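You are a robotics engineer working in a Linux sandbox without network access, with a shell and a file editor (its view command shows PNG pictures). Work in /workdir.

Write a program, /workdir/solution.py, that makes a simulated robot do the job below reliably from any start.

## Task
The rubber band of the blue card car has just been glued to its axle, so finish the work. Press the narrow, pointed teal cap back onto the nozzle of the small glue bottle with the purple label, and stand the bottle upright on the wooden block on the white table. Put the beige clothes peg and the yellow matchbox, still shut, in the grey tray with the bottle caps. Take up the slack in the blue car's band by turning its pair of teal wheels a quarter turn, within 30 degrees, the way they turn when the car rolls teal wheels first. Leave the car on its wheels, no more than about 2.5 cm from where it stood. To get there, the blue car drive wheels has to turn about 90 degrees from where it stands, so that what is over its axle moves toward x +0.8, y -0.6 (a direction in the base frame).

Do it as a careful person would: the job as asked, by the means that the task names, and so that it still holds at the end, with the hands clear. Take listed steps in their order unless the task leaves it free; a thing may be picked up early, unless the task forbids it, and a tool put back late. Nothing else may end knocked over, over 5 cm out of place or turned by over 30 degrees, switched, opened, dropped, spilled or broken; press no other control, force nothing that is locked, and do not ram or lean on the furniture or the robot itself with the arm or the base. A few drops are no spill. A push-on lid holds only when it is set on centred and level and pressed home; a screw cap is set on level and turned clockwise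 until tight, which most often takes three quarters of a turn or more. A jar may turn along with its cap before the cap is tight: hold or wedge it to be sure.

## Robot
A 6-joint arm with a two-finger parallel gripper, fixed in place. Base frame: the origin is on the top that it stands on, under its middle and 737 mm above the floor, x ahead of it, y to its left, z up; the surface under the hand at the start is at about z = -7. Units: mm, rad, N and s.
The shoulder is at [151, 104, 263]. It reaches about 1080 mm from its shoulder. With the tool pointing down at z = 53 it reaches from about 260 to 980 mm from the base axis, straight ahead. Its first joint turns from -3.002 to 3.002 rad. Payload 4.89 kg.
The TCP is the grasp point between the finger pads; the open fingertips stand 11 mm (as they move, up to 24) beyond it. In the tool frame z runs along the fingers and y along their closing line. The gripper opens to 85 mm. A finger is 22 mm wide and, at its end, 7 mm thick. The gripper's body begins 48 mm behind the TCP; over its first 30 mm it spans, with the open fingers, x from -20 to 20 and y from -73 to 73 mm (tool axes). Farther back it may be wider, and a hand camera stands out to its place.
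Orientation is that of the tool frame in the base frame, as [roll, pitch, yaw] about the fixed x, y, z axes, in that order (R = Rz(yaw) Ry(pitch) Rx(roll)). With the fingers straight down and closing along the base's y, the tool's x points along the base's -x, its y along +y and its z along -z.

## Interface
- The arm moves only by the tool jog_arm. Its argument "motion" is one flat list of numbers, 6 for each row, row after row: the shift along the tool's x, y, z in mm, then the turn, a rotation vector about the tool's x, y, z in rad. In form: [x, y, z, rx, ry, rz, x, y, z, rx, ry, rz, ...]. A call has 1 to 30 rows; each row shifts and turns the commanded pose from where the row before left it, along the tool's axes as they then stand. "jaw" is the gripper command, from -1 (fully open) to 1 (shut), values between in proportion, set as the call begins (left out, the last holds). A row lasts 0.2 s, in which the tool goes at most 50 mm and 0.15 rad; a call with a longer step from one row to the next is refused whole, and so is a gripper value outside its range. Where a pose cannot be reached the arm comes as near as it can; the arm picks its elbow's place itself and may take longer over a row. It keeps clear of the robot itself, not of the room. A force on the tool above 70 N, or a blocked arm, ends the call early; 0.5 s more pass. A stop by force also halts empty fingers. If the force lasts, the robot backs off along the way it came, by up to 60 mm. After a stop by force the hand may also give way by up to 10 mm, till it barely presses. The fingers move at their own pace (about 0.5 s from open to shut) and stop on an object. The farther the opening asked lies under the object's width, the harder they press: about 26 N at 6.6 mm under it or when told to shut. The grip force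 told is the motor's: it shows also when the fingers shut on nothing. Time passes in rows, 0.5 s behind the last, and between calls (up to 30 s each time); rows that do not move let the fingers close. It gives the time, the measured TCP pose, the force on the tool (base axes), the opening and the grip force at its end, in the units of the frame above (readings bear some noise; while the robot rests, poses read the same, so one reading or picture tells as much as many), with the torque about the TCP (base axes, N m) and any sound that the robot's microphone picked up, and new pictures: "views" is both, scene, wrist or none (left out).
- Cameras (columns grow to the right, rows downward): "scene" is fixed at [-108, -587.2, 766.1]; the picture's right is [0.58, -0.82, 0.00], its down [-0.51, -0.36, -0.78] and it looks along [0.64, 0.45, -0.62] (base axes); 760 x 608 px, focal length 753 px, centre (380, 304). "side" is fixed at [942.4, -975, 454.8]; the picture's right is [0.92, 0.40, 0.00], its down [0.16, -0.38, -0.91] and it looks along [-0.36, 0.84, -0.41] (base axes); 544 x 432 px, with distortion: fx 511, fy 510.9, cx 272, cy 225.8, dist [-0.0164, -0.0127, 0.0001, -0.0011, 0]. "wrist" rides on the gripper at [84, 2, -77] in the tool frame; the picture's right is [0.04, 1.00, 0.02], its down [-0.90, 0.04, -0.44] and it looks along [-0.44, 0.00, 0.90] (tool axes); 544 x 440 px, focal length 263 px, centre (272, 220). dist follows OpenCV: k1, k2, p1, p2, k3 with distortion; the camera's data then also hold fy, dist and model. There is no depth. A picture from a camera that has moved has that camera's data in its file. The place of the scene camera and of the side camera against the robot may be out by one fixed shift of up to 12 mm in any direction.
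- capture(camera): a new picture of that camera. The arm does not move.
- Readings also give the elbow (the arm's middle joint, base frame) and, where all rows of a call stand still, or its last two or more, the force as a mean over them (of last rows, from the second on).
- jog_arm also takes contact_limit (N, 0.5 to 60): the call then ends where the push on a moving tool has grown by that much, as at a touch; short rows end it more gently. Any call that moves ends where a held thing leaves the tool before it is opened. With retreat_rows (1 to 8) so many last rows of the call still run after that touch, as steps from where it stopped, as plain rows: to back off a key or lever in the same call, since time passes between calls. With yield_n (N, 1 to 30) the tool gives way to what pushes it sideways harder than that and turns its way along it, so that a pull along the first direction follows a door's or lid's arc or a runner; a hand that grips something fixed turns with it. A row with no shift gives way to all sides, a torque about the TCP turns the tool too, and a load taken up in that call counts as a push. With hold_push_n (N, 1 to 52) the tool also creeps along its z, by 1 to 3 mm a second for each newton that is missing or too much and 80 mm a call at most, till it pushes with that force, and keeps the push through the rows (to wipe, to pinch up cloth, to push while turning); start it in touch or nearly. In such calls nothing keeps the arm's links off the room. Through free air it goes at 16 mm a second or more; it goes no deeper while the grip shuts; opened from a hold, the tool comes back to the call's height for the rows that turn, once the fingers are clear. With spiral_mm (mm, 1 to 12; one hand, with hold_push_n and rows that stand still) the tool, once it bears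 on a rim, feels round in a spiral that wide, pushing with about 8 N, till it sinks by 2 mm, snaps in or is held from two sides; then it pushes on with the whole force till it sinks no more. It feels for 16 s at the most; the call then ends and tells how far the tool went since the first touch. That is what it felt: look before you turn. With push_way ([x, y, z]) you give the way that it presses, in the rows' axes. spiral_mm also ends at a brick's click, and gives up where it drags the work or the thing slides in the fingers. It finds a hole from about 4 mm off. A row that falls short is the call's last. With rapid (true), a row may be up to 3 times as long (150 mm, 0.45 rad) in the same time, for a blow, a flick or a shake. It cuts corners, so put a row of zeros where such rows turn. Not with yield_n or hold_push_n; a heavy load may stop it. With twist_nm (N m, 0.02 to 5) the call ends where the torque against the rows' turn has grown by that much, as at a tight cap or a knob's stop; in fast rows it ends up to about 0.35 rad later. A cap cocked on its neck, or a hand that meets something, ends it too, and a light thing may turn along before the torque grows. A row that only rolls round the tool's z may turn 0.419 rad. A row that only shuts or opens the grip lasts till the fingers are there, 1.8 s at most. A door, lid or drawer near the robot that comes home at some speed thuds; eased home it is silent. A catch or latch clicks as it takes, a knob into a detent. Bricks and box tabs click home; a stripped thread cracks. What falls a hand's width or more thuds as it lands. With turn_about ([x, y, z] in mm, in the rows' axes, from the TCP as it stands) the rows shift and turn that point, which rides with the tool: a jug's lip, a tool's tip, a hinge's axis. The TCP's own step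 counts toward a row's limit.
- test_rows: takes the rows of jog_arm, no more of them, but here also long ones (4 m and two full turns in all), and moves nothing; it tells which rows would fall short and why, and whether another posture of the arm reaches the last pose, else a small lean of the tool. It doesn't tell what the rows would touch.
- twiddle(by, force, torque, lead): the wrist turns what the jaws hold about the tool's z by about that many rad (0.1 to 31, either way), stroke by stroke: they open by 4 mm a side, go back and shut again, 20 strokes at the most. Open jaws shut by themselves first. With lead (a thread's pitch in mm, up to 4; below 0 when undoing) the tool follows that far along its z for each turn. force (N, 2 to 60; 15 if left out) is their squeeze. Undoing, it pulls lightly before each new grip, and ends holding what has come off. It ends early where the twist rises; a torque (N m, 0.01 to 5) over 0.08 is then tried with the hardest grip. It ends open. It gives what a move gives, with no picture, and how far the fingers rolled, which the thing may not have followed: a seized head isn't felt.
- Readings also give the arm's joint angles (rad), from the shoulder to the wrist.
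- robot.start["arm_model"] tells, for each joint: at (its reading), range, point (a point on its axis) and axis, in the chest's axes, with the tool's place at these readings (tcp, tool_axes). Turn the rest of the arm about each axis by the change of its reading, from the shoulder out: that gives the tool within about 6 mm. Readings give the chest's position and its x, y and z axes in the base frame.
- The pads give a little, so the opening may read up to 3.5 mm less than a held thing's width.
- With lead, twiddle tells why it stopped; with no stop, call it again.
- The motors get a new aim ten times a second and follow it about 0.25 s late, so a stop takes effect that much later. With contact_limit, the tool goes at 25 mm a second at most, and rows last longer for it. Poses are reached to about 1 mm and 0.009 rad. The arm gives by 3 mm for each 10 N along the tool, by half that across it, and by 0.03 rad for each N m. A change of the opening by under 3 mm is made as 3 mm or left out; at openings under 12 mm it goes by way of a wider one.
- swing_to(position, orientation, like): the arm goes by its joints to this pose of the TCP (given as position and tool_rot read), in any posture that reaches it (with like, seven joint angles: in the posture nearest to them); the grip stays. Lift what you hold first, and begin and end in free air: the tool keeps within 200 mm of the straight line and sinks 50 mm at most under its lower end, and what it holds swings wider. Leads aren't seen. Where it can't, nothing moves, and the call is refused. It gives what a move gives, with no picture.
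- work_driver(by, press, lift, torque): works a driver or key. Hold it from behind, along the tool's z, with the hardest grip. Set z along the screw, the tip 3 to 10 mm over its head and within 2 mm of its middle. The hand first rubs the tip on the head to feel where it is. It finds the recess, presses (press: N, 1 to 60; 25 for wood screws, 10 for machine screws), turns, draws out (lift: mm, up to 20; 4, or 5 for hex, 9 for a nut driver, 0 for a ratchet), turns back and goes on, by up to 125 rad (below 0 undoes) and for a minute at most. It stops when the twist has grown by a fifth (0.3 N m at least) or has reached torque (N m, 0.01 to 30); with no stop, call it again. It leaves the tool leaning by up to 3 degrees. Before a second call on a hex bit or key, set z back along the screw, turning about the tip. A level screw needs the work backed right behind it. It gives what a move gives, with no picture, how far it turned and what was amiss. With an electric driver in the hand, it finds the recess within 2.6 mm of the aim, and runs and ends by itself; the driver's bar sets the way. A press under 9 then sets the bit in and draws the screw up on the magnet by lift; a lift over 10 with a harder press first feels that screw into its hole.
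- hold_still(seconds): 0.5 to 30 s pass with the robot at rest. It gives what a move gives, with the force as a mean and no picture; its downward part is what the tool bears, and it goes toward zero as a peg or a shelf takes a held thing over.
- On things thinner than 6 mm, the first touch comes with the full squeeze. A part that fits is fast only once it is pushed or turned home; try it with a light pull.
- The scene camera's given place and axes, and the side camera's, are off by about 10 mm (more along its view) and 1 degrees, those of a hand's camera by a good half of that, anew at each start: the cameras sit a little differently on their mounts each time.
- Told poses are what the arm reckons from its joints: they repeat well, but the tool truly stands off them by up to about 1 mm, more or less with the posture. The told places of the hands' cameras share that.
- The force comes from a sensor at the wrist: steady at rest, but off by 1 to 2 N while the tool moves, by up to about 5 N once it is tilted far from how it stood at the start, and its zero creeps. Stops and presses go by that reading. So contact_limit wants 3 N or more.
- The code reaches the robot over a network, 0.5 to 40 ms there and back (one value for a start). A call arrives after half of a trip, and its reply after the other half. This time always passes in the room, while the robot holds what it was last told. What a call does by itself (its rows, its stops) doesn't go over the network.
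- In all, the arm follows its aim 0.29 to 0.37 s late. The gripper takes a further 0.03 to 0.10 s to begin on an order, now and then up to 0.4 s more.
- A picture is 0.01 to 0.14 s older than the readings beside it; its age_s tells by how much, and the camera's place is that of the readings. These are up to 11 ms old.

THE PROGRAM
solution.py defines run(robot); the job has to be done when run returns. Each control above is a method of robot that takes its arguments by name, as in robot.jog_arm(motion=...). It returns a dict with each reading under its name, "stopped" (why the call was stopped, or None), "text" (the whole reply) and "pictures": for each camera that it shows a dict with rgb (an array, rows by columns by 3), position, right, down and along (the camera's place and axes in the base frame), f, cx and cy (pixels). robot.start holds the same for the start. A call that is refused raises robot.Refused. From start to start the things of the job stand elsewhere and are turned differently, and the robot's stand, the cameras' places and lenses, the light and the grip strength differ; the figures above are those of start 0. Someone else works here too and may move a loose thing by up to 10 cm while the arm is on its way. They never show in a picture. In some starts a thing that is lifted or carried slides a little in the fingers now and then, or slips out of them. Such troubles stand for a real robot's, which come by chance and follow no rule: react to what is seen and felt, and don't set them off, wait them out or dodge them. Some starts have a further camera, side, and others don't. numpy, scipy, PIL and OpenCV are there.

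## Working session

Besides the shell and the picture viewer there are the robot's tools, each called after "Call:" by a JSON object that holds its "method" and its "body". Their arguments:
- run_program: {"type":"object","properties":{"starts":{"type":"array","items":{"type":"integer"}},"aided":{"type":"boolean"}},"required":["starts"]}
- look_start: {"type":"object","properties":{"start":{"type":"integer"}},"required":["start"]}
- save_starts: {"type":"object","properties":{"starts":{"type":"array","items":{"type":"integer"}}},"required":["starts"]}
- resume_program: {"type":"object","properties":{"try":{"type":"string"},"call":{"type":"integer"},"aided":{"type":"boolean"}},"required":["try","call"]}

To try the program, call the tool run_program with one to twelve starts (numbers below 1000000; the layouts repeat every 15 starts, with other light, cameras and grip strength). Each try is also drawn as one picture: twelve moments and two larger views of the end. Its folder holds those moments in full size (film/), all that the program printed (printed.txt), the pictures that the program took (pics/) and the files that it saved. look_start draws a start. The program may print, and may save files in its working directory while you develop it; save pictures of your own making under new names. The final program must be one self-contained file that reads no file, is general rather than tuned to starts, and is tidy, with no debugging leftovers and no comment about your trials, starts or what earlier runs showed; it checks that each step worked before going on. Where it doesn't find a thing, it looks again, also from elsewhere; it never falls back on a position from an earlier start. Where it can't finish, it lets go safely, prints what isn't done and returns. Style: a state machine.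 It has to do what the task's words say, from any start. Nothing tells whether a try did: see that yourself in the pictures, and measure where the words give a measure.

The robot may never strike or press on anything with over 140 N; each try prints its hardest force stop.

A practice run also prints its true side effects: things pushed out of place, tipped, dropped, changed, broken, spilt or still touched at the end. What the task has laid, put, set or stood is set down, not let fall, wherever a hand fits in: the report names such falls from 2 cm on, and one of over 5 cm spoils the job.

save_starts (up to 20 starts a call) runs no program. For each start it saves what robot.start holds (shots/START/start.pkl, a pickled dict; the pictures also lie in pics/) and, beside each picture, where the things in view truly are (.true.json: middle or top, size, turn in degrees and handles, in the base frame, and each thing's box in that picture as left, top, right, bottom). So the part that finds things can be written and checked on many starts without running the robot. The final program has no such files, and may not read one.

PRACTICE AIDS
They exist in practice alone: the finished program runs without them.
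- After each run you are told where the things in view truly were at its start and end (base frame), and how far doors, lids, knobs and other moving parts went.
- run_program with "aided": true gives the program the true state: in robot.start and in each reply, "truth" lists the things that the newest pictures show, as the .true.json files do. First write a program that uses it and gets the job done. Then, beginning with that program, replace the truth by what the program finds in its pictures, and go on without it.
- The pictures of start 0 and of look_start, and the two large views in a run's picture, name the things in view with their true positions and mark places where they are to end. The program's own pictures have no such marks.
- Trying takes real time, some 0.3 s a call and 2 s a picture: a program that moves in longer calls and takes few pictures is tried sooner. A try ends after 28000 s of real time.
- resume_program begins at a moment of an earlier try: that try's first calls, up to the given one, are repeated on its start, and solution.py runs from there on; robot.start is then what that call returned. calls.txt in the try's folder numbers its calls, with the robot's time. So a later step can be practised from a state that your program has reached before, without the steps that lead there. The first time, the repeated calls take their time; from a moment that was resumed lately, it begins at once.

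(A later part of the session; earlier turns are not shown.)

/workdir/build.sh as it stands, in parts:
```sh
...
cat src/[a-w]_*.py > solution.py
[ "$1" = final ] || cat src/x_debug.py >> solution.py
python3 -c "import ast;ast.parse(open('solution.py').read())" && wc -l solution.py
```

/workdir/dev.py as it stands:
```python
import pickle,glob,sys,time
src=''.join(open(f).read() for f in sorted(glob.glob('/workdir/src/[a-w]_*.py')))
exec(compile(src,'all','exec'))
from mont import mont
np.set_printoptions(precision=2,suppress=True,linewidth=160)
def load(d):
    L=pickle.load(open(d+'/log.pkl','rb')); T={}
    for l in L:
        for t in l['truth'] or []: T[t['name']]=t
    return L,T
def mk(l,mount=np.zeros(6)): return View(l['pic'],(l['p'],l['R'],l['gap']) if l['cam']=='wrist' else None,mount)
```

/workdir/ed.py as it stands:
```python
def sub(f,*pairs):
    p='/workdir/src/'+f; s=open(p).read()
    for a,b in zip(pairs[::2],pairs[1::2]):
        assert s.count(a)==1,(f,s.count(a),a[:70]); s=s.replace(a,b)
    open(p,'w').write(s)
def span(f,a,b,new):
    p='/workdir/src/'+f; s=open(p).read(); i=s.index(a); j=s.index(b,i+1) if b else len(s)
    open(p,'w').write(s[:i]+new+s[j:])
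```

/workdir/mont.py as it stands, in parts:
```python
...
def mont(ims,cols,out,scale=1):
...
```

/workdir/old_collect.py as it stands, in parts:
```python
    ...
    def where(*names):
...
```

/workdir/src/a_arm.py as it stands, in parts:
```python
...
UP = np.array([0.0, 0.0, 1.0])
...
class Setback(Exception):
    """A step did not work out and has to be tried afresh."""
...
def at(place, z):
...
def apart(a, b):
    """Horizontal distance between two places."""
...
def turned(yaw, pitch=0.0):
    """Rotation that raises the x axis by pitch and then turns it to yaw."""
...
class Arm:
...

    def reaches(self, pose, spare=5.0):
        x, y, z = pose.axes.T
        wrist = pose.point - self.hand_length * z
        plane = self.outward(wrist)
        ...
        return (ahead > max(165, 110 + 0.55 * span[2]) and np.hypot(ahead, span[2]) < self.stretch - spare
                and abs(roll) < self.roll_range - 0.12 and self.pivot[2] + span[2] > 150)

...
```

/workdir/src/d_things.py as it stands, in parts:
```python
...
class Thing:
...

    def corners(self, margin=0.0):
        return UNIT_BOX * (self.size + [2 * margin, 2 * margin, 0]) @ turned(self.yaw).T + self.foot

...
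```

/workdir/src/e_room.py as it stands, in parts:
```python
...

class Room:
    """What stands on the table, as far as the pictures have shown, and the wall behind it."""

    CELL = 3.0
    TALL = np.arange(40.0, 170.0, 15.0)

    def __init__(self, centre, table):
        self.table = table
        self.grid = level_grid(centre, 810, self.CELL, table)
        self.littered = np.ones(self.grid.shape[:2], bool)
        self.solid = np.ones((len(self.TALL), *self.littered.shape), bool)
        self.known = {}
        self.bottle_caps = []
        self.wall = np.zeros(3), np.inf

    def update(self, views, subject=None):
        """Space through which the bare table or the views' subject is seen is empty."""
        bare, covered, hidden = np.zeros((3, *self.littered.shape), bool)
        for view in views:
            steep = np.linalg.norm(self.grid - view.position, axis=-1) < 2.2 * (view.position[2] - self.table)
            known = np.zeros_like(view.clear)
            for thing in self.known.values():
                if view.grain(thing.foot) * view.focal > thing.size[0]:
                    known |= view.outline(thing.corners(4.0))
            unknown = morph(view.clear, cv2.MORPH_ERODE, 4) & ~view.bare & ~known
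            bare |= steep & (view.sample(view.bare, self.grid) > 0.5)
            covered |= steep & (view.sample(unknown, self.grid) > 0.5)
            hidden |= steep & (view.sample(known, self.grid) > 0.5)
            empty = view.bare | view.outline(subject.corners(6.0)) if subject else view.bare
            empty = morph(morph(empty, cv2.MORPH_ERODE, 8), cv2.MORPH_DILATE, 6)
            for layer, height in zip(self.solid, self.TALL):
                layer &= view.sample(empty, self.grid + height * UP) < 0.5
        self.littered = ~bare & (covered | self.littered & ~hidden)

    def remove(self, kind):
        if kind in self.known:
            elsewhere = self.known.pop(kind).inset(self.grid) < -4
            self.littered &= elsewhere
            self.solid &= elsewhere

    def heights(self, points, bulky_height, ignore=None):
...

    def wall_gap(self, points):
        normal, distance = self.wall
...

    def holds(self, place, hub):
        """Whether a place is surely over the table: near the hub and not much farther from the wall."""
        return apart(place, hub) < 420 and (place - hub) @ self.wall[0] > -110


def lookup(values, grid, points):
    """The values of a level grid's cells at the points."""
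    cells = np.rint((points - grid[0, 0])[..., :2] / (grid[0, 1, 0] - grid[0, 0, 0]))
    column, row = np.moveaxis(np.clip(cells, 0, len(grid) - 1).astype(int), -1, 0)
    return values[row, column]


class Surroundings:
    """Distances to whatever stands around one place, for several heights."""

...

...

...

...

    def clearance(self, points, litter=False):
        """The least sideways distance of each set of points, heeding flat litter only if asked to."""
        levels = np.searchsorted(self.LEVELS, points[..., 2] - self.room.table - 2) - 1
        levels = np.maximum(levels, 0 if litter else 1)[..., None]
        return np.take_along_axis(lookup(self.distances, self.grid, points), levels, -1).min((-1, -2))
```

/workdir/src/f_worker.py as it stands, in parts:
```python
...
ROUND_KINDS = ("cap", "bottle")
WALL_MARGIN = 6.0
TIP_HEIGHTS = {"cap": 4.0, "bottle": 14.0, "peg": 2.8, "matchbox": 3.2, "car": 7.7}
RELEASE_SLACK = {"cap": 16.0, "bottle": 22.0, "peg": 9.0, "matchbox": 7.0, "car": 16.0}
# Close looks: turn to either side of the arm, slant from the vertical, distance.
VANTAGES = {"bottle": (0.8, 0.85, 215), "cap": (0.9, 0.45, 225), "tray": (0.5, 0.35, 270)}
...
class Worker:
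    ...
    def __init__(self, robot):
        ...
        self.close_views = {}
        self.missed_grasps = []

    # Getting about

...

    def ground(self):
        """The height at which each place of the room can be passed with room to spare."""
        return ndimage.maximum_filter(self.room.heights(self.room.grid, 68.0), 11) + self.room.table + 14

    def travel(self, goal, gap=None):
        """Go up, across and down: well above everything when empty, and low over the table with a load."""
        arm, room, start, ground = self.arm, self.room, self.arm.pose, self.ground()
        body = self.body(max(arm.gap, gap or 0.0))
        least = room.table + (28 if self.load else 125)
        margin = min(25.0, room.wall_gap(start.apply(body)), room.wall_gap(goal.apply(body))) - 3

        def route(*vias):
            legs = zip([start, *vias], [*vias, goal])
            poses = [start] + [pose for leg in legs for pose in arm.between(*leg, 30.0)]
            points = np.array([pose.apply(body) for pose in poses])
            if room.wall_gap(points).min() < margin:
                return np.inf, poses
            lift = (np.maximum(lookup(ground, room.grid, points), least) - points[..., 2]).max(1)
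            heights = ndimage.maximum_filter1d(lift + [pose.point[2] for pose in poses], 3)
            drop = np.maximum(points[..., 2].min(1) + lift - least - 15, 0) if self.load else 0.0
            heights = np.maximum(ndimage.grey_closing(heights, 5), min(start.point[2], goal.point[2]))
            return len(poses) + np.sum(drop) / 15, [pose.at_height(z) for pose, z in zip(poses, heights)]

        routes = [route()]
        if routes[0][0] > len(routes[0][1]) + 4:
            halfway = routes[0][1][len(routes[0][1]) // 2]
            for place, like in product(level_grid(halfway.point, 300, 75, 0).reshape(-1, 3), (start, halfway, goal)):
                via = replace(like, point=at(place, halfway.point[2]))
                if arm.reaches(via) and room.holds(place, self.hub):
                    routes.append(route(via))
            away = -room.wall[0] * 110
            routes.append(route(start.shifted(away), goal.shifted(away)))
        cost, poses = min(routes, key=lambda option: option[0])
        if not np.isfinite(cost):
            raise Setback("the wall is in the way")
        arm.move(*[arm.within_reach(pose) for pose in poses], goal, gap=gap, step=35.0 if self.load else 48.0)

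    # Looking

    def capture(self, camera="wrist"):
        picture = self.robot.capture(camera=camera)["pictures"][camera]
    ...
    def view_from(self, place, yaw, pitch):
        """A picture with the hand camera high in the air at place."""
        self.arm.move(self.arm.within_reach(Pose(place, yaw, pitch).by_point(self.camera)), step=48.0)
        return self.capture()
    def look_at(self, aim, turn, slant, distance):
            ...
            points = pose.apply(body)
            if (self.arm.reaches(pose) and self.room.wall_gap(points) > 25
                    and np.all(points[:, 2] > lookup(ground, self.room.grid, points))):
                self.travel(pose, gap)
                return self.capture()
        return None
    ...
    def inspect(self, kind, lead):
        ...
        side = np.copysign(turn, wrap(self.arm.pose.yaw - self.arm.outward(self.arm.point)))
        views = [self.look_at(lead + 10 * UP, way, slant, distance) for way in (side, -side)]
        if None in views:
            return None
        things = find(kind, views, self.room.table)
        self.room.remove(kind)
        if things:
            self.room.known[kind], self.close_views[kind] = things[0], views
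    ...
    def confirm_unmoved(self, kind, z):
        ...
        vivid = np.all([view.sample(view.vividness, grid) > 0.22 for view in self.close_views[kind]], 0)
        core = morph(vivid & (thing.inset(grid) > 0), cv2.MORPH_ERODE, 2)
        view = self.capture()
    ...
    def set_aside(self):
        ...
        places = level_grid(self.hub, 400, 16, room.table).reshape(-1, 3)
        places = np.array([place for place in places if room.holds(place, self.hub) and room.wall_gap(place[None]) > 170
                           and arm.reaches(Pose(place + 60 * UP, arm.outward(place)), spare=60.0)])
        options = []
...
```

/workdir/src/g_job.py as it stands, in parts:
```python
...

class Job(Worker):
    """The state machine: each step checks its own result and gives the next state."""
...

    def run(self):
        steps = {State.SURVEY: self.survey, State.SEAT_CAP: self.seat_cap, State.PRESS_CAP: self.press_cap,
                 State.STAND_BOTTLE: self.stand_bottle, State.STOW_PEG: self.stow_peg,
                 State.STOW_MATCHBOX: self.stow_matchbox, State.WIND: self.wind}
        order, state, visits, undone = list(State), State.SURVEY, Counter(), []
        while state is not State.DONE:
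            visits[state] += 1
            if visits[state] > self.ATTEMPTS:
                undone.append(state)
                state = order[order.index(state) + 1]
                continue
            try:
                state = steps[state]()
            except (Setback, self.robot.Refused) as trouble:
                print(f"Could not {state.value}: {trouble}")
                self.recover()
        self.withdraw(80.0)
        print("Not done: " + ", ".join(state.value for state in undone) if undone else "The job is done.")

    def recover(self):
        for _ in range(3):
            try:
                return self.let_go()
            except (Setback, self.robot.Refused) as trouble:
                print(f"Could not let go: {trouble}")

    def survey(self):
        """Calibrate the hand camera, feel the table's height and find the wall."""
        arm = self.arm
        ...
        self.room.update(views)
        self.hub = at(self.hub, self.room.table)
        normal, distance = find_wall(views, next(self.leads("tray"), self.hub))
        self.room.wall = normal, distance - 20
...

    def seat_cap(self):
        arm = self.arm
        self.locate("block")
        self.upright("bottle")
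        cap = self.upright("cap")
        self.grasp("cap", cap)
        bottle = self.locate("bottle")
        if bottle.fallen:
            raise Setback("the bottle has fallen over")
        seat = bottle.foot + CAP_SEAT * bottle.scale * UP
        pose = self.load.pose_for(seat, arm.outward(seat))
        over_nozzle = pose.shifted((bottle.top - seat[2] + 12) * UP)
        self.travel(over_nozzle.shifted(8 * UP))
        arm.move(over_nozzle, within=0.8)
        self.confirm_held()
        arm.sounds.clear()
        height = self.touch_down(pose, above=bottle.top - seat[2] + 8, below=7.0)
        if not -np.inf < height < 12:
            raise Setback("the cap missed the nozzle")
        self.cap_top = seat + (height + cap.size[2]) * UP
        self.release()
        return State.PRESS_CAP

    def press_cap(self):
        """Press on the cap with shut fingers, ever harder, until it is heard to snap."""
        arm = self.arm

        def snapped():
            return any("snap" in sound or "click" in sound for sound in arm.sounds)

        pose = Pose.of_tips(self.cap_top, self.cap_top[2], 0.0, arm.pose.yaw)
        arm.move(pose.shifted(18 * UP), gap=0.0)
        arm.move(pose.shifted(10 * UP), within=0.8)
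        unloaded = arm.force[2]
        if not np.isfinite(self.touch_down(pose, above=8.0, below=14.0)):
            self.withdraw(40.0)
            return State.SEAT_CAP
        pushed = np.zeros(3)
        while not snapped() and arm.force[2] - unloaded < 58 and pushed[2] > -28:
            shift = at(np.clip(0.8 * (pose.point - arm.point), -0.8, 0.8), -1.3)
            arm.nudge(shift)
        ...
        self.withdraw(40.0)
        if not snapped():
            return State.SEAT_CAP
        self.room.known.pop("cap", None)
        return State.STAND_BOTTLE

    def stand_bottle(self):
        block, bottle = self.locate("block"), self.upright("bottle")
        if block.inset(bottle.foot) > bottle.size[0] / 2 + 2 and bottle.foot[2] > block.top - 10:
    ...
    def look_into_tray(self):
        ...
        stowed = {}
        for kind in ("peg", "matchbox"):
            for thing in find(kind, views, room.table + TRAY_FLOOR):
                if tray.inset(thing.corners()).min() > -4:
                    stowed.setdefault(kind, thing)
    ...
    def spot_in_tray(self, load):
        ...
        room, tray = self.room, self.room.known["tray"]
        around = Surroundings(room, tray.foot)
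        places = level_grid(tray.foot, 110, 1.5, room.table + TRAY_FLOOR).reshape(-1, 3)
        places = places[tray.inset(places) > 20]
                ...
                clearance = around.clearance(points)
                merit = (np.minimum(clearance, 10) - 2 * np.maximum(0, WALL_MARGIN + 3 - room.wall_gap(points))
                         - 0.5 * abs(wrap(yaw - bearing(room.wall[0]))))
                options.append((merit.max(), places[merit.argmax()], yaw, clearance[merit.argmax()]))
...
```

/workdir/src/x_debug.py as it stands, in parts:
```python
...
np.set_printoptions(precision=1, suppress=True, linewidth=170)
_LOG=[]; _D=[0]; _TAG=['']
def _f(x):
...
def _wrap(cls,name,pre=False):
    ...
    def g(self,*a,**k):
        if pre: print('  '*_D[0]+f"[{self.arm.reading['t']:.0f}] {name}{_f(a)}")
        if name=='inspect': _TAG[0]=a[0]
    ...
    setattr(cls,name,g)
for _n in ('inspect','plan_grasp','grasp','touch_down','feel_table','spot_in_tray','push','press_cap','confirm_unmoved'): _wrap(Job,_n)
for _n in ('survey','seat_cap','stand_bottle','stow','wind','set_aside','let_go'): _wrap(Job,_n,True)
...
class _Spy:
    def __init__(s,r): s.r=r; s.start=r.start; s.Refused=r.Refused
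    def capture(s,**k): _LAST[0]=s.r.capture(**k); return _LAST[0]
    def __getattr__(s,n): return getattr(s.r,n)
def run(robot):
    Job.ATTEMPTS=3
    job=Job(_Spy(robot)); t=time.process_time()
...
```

View /workdir/v/t.png

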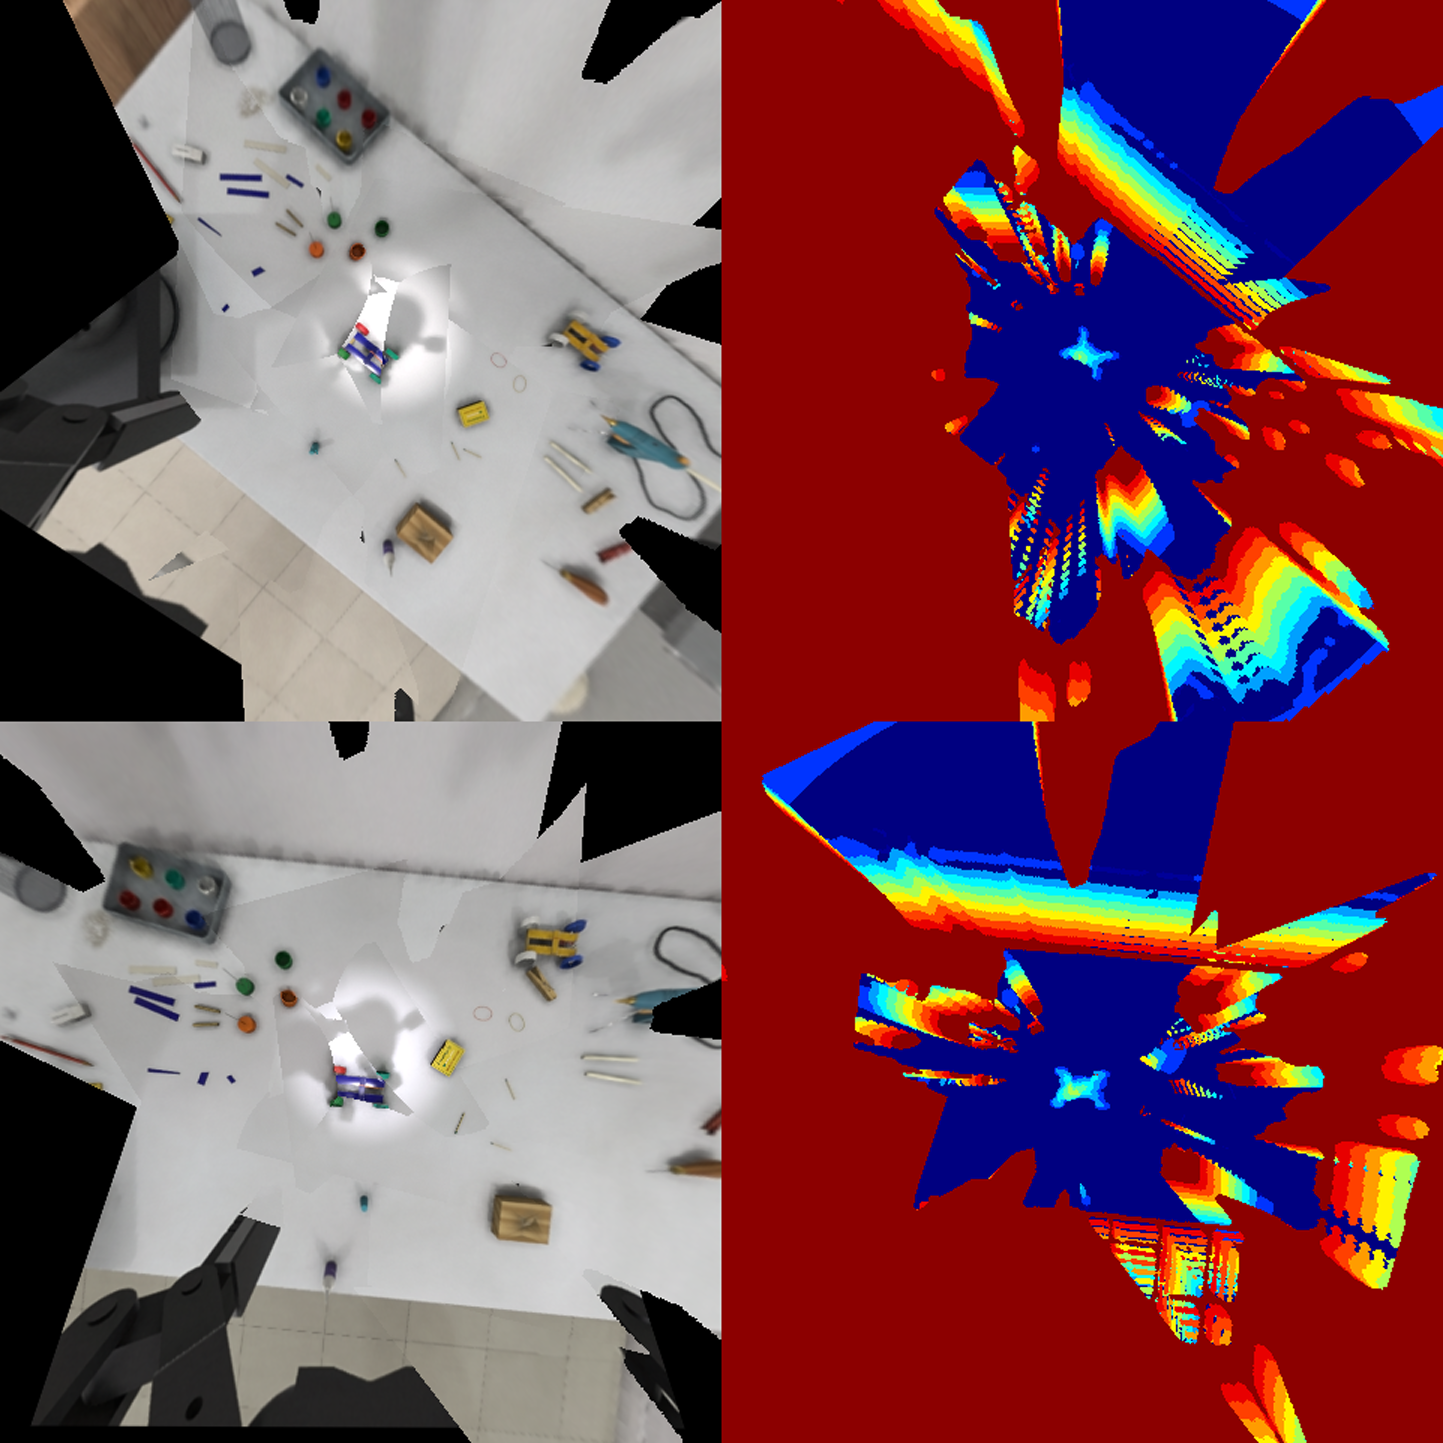

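```bash
cd /workdir && python3 - <<'E'
from ed import *
span('e_room.py','class Room:','    def wall_gap','''class Room:
    """What stands on the table, as far as the pictures have shown, and the wall behind it."""

    CELL = 3.0
    TALL = np.arange(40.0, 155.0, 15.0)

    def __init__(self, centre, table):
        self.table = table
        self.grid = level_grid(centre, 810, self.CELL, table)
        self.littered = np.ones(self.grid.shape[:2], bool)
        self.solid = np.ones((len(self.TALL), *self.littered.shape), bool)
        self.known = {}
        self.bottle_caps = []
        self.wall = np.zeros(3), np.inf

    def update(self, views, subject=None):
        """Space through which the table, thin litter or the views' subject is seen is empty."""
        bare, covered, hidden = np.zeros((3, *self.littered.shape), bool)
        for view in views:
            steep = np.linalg.norm(self.grid - view.position, axis=-1) < 2.2 * (view.position[2] - self.table)
            known = np.zeros_like(view.clear)
            for thing in self.known.values():
                if view.grain(thing.foot) * view.focal > thing.size[0]:
                    known |= view.outline(thing.corners(4.0))
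            clear = morph(view.clear, cv2.MORPH_ERODE, 4)
            bare |= steep & (view.sample(view.bare, self.grid) > 0.5)
            covered |= steep & (view.sample(clear & ~view.bare & ~known, self.grid) > 0.5)
            hidden |= steep & (view.sample(known, self.grid) > 0.5)
            others = clear & ~view.bare & ~view.outline(subject.corners(6.0)) if subject else clear & ~view.bare
            bulky = morph(morph(morph(others, cv2.MORPH_OPEN, 4), cv2.MORPH_DILATE, 9), cv2.MORPH_ERODE, 5)
            for layer, height in zip(self.solid, self.TALL):
                layer &= view.sample(clear & ~bulky, self.grid + height * UP) < 0.5
        self.littered = ~bare & (covered | self.littered & ~hidden)

    def remove(self, kind):
        if kind in self.known:
            elsewhere = self.known.pop(kind).inset(self.grid) < -4
            self.littered &= elsewhere
            self.solid &= elsewhere

    def relief(self, bulky_height):
        """How high unknown things stand: what is tall has to rise from bulky litter."""
        unknown = self.littered.copy()
        for thing in self.known.values():
            unknown &= thing.inset(self.grid) < -6
        bulky = morph(unknown, cv2.MORPH_OPEN, 2)
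        relief = np.where(bulky, bulky_height, 4.0) * unknown
        support = morph(unknown, cv2.MORPH_OPEN, 3)
        overhang = morph(support, cv2.MORPH_DILATE, 23)
        for layer, height in zip(self.solid, self.TALL):
            support = layer & overhang & morph(support, cv2.MORPH_DILATE, height / 10)
            relief[support] = np.maximum(relief[support], height + 8)
        return relief

    def heights(self, points, bulky_height, ignore=None):
        """How high things stand at a grid of points; bulky litter has at least the given height."""
        heights = lookup(self.relief(bulky_height), self.grid, points)
        things = [thing for kind, thing in self.known.items() if kind != ignore] + self.bottle_caps
        for thing in self.known.values():
            heights[thing.inset(points) > -4] = 0.0
        for thing in things:
            inset = thing.inset(points)
            covers = np.abs(inset) < 3 if thing is self.known.get("tray") else inset > 0
            heights = np.maximum(heights, covers * (thing.top - self.table))
        return heights

''')
E
cat > t_h.py <<'E'
from dev import *
ims=[]
for d in sys.argv[1:]:
    L,T=load(d); m=np.load(d+'/mount.npy'); R=pickle.load(open(d+'/room.pkl','rb'))
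    V=[mk(l,m) for l in L[:10]]
    room=Room(R['hub'],R['table']); room.update(V); t=time.time(); h=room.heights(room.grid,30.); print(time.time()-t)
    W=[v.sample(v.clear,room.grid)/np.linalg.norm(room.grid-v.position,axis=-1)**8*(v.position[2])**6 for v in V]
    k=np.argmax(W,0); P=np.stack([v.sample(v.balanced,room.grid) for v in V]); plan=np.take_along_axis(P,k[None,...,None],0)[0]
    s=np.s_[30:-30,30:-30]
    col=lambda h:cv2.applyColorMap(np.clip(h*1.5,0,255).astype(np.uint8),cv2.COLORMAP_JET)[...,::-1][s][::-1]
    ims+=[np.clip(plan*190,0,255).astype(np.uint8)[s][::-1],col(h)]
    for kind in ('tray','block','bottle','cap','peg','matchbox'):
        vv=[mk(l,m) for l in L if l['tag']==kind][:2]
        f=find(kind,vv,room.table) if len(vv)==2 else []
        if f: room.known[kind]=f[0]; room.update(vv,f[0])
    t=time.time();ims.append(col(room.heights(room.grid,30.)));print(time.time()-t)
mont(ims,3,'v/t.png',1.0)
E
python3 t_h.py runs/011_start0 runs/011_start3
```

```text
0.03739142417907715
0.3437004089355469
0.040459394454956055
0.383103609085083
```

View /workdir/v/t.png

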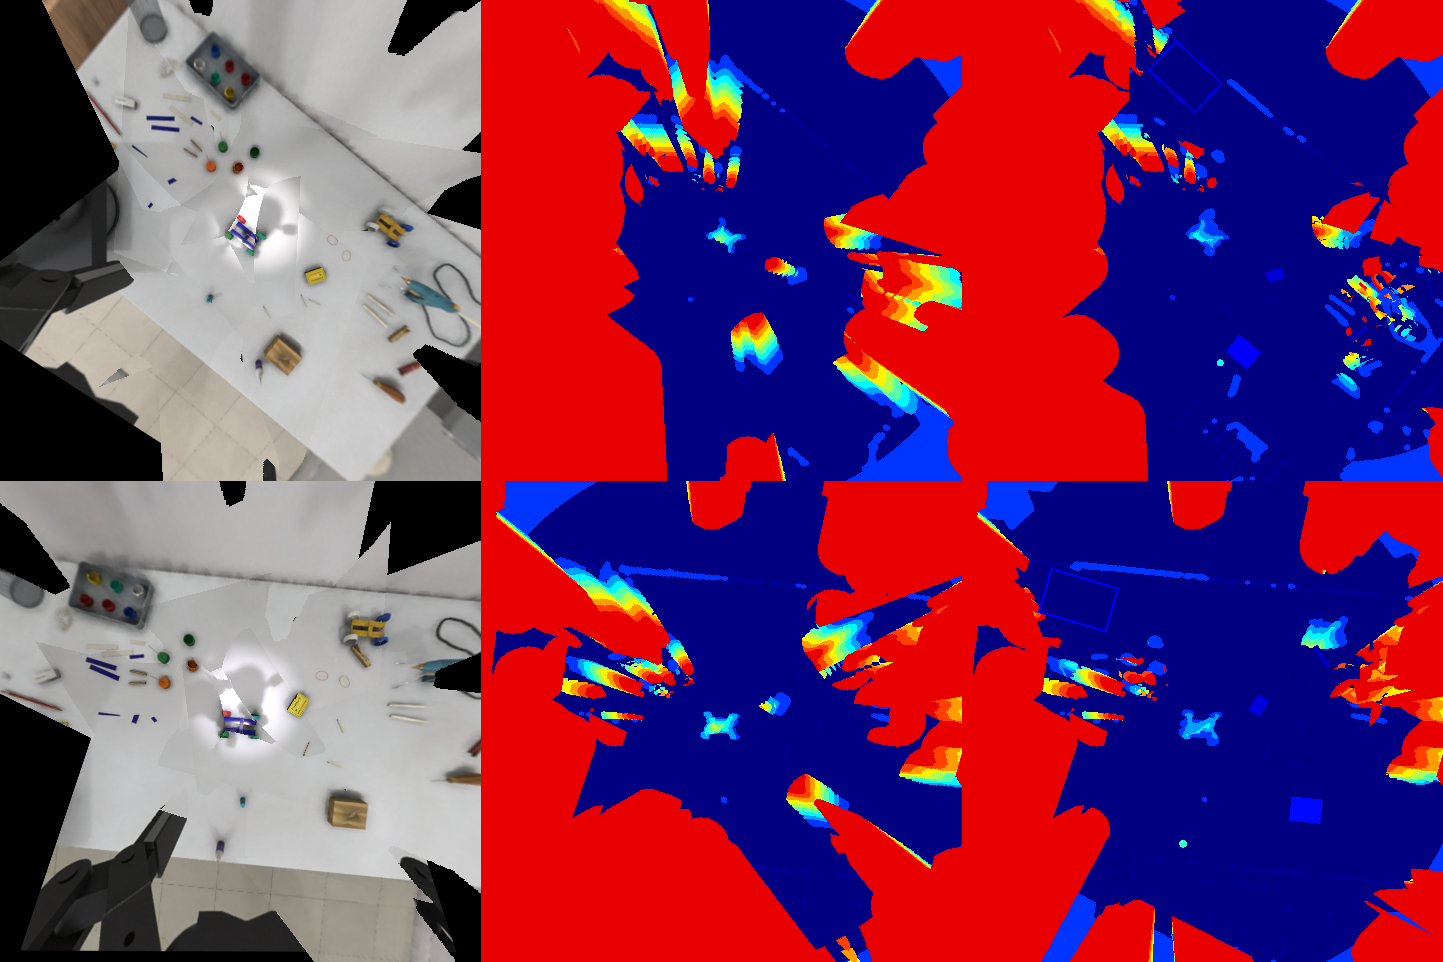

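```bash
cd /workdir && python3 - <<'E'
from ed import *
sub('a_arm.py','''                and abs(roll) < self.roll_range - 0.12 and self.pivot[2] + span[2] > 150)''',
'''                and abs(roll) < self.roll_range - 0.12 and self.pivot[2] + span[2] > 150 and plane > -1.7)''',
'''    def reaches(self, pose, spare=5.0):
''','''    def reaches(self, pose, spare=5.0):
        """Whether the arm gets there with its elbow up, clear of its own stand."""
''')
sub('d_things.py','''    def corners(self, margin=0.0):''','''    def covers(self, points, margin=0.0):
        """Which of the points lie over the footprint or within margin of it."""
        reach = self.size[:2].max() + abs(margin)
        near = (np.abs(points[..., 0] - self.foot[0]) < reach) & (np.abs(points[..., 1] - self.foot[1]) < reach)
        near[near] = self.inset(points[near]) > -margin
        return near

    def shows(self, colour, views):
        """Whether most of its top has that colour in all the views."""
        grid = level_grid(self.foot, 60, 1.0, self.top - 2)
        core = self.covers(grid, -2.0)
        return core.any() and all(view.sample(colour.mask(view), grid)[core].mean() > 0.6 for view in views)

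    def corners(self, margin=0.0):''')
sub('e_room.py','''            elsewhere = self.known.pop(kind).inset(self.grid) < -4
''','''            elsewhere = ~self.known.pop(kind).covers(self.grid, 4.0)
''','''            unknown &= thing.inset(self.grid) < -6
''','''            unknown &= ~thing.covers(self.grid, 6.0)
''')
span('e_room.py','    def heights(self','    def wall_gap','''    def heights(self, points, bulky_height, ignore=None):
        """How high things stand at a grid of points; bulky litter has at least the given height."""
        heights = self.relief(bulky_height)[cells(self.grid, points)]
        for thing in self.known.values():
            heights[thing.covers(points, 4.0)] = 0.0
        for kind, thing in [*self.known.items(), *product(["bottle caps"], self.bottle_caps)]:
            if kind != ignore:
                rim = kind == "tray"
                mask = thing.covers(points, 3.0) & ~thing.covers(points, -3.0) if rim else thing.covers(points)
                heights[mask] = np.maximum(heights[mask], thing.top - self.table)
        return heights

''')
span('e_room.py','    def holds(self','class Surroundings','''    def holds(self, place, hub):
        """Whether a place is surely over the table: near the hub and not much farther from the wall."""
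        return apart(place, hub) < 420 and (place - hub) @ self.wall[0] > -130


def cells(grid, points):
    """Rows and columns of the cells of a level grid that lie under the points."""
    cell = grid[0, 1, 0] - grid[0, 0, 0]
    return tuple(np.clip((points[..., axis] - grid[0, 0, axis]) / cell + 0.5, 0, len(grid) - 1).astype(np.int32)
                 for axis in (1, 0))


''')
span('e_room.py','        levels = np.searchsorted',None,'''        levels = np.searchsorted(self.LEVELS, points[..., 2] - self.room.table - 2) - 1
        return self.distances[(*cells(self.grid, points), np.maximum(levels, 0 if litter else 1))].min(-1)
''')
span('f_worker.py','    def ground(self):','    # Looking','''    def ground(self):
        """The height at which each place of the room can be passed with room to spare."""
        return ndimage.maximum_filter(self.room.heights(self.room.grid, 68.0), 11) + self.room.table + 14

    def rise_over(self, ground, points):
        """How far each set of points has to rise to clear the ground."""
        return (ground[cells(self.room.grid, points)] - points[..., 2]).max(-1)

    def travel(self, goal, gap=None, within=2.0):
        """Go up, across and down: well above everything when empty; low and round the car with a load."""
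        arm, room, start = self.arm, self.room, self.arm.pose
        body = self.body(max(arm.gap, gap or 0.0))
        least = room.table + (CARRY_HEIGHT if self.load else 125)
        ground = np.maximum(self.ground(), least)
        margin = min(25.0, room.wall_gap(start.apply(body)), room.wall_gap(goal.apply(body))) - 3

        def route(*vias):
            legs = zip([start, *vias], [*vias, goal])
            poses = [start] + [pose for leg in legs for pose in arm.between(*leg, 30.0)]
            points = np.array([pose.apply(body) for pose in poses])
            if room.wall_gap(points).min() < margin:
                return np.inf, poses
            lift = self.rise_over(ground, points)
            heights = ndimage.maximum_filter1d(lift + [pose.point[2] for pose in poses], 3)
            heights = np.maximum(ndimage.grey_closing(heights, 5), min(start.point[2], goal.point[2]))
            risk = (np.maximum(points[..., 2].min(1) + lift - least - 15, 0).sum() / 15
                    + sum(max(CAR_MARGIN - apart(pose.point, self.hub), 0) for pose in poses) / 15)
            return len(poses) + risk * bool(self.load), [pose.at_height(z) for pose, z in zip(poses, heights)]

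        routes = [route()]
        if routes[0][0] > len(routes[0][1]) + 4:
            halfway = routes[0][1][len(routes[0][1]) // 2]
            for place, like in product(level_grid(halfway.point, 300, 60, 0).reshape(-1, 3), (start, halfway, goal)):
                via = replace(like, point=at(place, halfway.point[2]))
                if arm.reaches(via) and room.holds(place, self.hub):
                    routes.append(route(via))
            away = -room.wall[0] * 110
            routes.append(route(start.shifted(away), goal.shifted(away)))
        cost, poses = min(routes, key=lambda option: option[0])
        if not np.isfinite(cost):
            raise Setback("the wall is in the way")
        arm.move(*map(arm.within_reach, poses), goal, gap=gap, step=35.0 if self.load else 48.0, within=within)

''')
sub('f_worker.py','''WALL_MARGIN = 6.0
''','''WALL_MARGIN = 6.0
CAR_MARGIN = 130.0
CARRY_HEIGHT = 28.0
''','''.by_point(self.camera)), step=48.0)''','''.by_point(self.camera)), step=48.0, within=40.0)''',
'''            if (self.arm.reaches(pose) and self.room.wall_gap(points) > 25
                    and np.all(points[:, 2] > lookup(ground, self.room.grid, points))):
                self.travel(pose, gap)
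''','''            if self.arm.reaches(pose) and self.room.wall_gap(points) > 25 and self.rise_over(ground, points) < 0:
                self.travel(pose, gap, within=40.0)
''','''        views = [self.look_at(lead + 10 * UP, way, slant, distance) for way in (side, -side)]
''','''        change = 0.35 * np.sin(2.0 * self.setbacks)
        views = [self.look_at(lead + 10 * UP, way + change, slant, distance) for way in (side, -side)]
''','''        self.missed_grasps = []
''','''        self.missed_grasps = []
        self.setbacks = 0
''','''        things = find(kind, views, self.room.table)
        self.room.remove(kind)
''','''        tray = self.room.known.get("tray")
        in_tray = kind != "tray" and tray is not None and tray.inset(lead) > 0
        things = find(kind, views, self.room.table + TRAY_FLOOR * in_tray)
        self.room.remove(kind)
''','''vivid & (thing.inset(grid) > 0)''','''vivid & thing.covers(grid)''',
'''        places = np.array([place for place in places if room.holds(place, self.hub) and room.wall_gap(place[None]) > 170
                           and arm.reaches''','''        places = np.array([place for place in places if room.holds(place, self.hub) and room.wall_gap(place[None]) > 150
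                           and apart(place, self.hub) > CAR_MARGIN
                           and arm.reaches''')
span('g_job.py','    def run(self):','    def survey','''    def run(self):
        steps = {State.SURVEY: self.survey, State.SEAT_CAP: self.seat_cap, State.PRESS_CAP: self.press_cap,
                 State.STAND_BOTTLE: self.stand_bottle, State.STOW_PEG: self.stow_peg,
                 State.STOW_MATCHBOX: self.stow_matchbox, State.WIND: self.wind}
        order, state, visits, undone = list(State), State.SURVEY, Counter(), []
        while state is not State.DONE:
            visits[state] += 1
            if visits[state] > self.ATTEMPTS:
                undone += order[order.index(state):order.index(AFTER_GIVING_UP[state])]
                state = AFTER_GIVING_UP[state]
                continue
            try:
                state = steps[state]()
            except (Setback, self.robot.Refused) as trouble:
                print(f"Could not {state.value}: {trouble}")
                self.setbacks += 1
                self.get_clear()
        self.get_clear()
        print("Not done: " + ", ".join(state.value for state in undone) if undone else "The job is done.")

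    def get_clear(self):
        for _ in range(3 if self.room else 0):
            try:
                return self.let_go()
            except (Setback, self.robot.Refused) as trouble:
                print(f"Could not let go: {trouble}")

''')
sub('g_job.py','''class Job(Worker):''','''AFTER_GIVING_UP = {State.SURVEY: State.DONE, State.SEAT_CAP: State.STAND_BOTTLE, State.PRESS_CAP: State.STAND_BOTTLE,
                   State.STAND_BOTTLE: State.STOW_PEG, State.STOW_PEG: State.STOW_MATCHBOX,
                   State.STOW_MATCHBOX: State.WIND, State.WIND: State.DONE}


class Job(Worker):''','''        self.hub = at(self.hub, self.room.table)
''','''        self.hub = at(next(self.leads("car"), self.hub), self.room.table)
''','''        for kind in ("peg", "matchbox"):
            for thing in find(kind, views, room.table + TRAY_FLOOR):
''','''        for kind, colour in (("peg", WOOD), ("matchbox", YELLOW)):
            things = find(kind, views, room.table + TRAY_FLOOR)
            if kind in room.known and room.known[kind].shows(colour, views):
                things.append(room.known[kind])
            for thing in things:
''','''        around = Surroundings(room, tray.foot)
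''','''        around, fixed = Surroundings(room, tray.foot), Surroundings(room, tray.foot, ignore="bottle caps")
''','''                merit = (np.minimum(clearance, 10) - 2 * np.maximum(0, WALL_MARGIN + 3 - room.wall_gap(points))
''','''                merit = (np.minimum(clearance, 10) + 4 * np.minimum(fixed.clearance(points), 2)
                         + 2 * np.minimum(room.wall_gap(points), WALL_MARGIN + 3)
''')
span('g_job.py','    def seat_cap(self):','    def press_cap','''    def seat_cap(self):
        arm = self.arm
        self.locate("block")
        bottle, cap = self.upright("bottle"), self.upright("cap")
        self.grasp("cap", cap)
        if apart(cap.foot, bottle.foot) > bottle.size[0] / 2:
            self.confirm_bottle(bottle)
        elif self.cap_is_fast():
            return State.STAND_BOTTLE
        seat = bottle.foot + CAP_SEAT * bottle.scale * UP
        pose = self.load.pose_for(seat, arm.outward(seat))
        over_nozzle = pose.shifted((bottle.top - seat[2] + 12) * UP)
        self.travel(over_nozzle.shifted(8 * UP))
        arm.move(over_nozzle, within=0.8)
        self.confirm_held()
        arm.sounds.clear()
        height = self.touch_down(pose, above=bottle.top - seat[2] + 8, below=7.0)
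        if not -np.inf < height < 12:
            raise Setback("the cap missed the nozzle")
        self.cap_top = seat + (height + cap.size[2]) * UP
        self.release()
        return State.PRESS_CAP

    def confirm_bottle(self, bottle):
        """With the cap in hand, check from beside the bottle that it still stands where it was seen."""
        arm, yaw, ground = self.arm, self.arm.outward(bottle.foot), self.ground()
        poses = [self.load.pose_for(bottle.foot + turned(yaw) @ [-35, side, CARRY_HEIGHT], yaw) for side in (-65, 65)]
        poses = [pose.shifted(max(self.rise_over(ground, pose.apply(self.body())), 0) * UP) for pose in poses]
        self.travel(arm.within_reach(max(poses, key=lambda pose: pose.point @ self.room.wall[0])))
        self.confirm_held()
        seen = find("bottle", [self.capture()], self.room.table, worst=2.6)
        if not any(apart(other.foot, bottle.foot) < 8 for other in seen):
            raise Setback("the bottle has moved")

    def cap_is_fast(self):
        """Draw the gripped cap off the nozzle; if the bottle comes along, set both down again."""
        pose = self.arm.pose
        before = PURPLE.mask(self.capture())
        self.withdraw(32.0)
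        if np.sum(before & PURPLE.mask(self.capture())) <= 0.5 * before.sum():
            return False
        self.touch_down(pose)
        self.release()
        return True

''')
sub('g_job.py','''        if not snapped():
            return State.SEAT_CAP
        self.room.known.pop("cap", None)
        return State.STAND_BOTTLE

    def stand_bottle(self):
''','''        return State.STAND_BOTTLE if snapped() else State.SEAT_CAP

    def stand_bottle(self):
        self.room.known.pop("cap", None)
''')
sub('x_debug.py',"_LOG=[]; _D=[0]; _TAG=['']","""_LOG=[]; _D=[0]; _TAG=['']; _TR=open('trace.txt','w'); _print=print; _N=[0]
def print(*a):
    s=' '.join(map(str,a)); _TR.write(s+'\\n'); _TR.flush()
    if s.startswith(('Could','Not done','The job','Traceback','cpu')): _print(s if s.startswith('Traceback') else f"#{_N[0]} "+s)""",
"""    def capture(s,**k): _LAST[0]=s.r.capture(**k); return _LAST[0]
""","""    def capture(s,**k): _N[0]+=1; _LAST[0]=s.r.capture(**k); return _LAST[0]
    def jog_arm(s,**k): _N[0]+=1; return s.r.jog_arm(**k)
""","""f"[{self.arm.reading['t']:.0f}] {name}""","""f"[{self.arm.reading['t']:.0f} #{_N[0]}] {name}""","'confirm_unmoved'): _wrap(Job,_n)","'cap_is_fast'): _wrap(Job,_n)","Job.ATTEMPTS=3","Job.ATTEMPTS=4")
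E
grep -n "lookup" src/*.py; ./build.sh
```

```text
1668 solution.py
```

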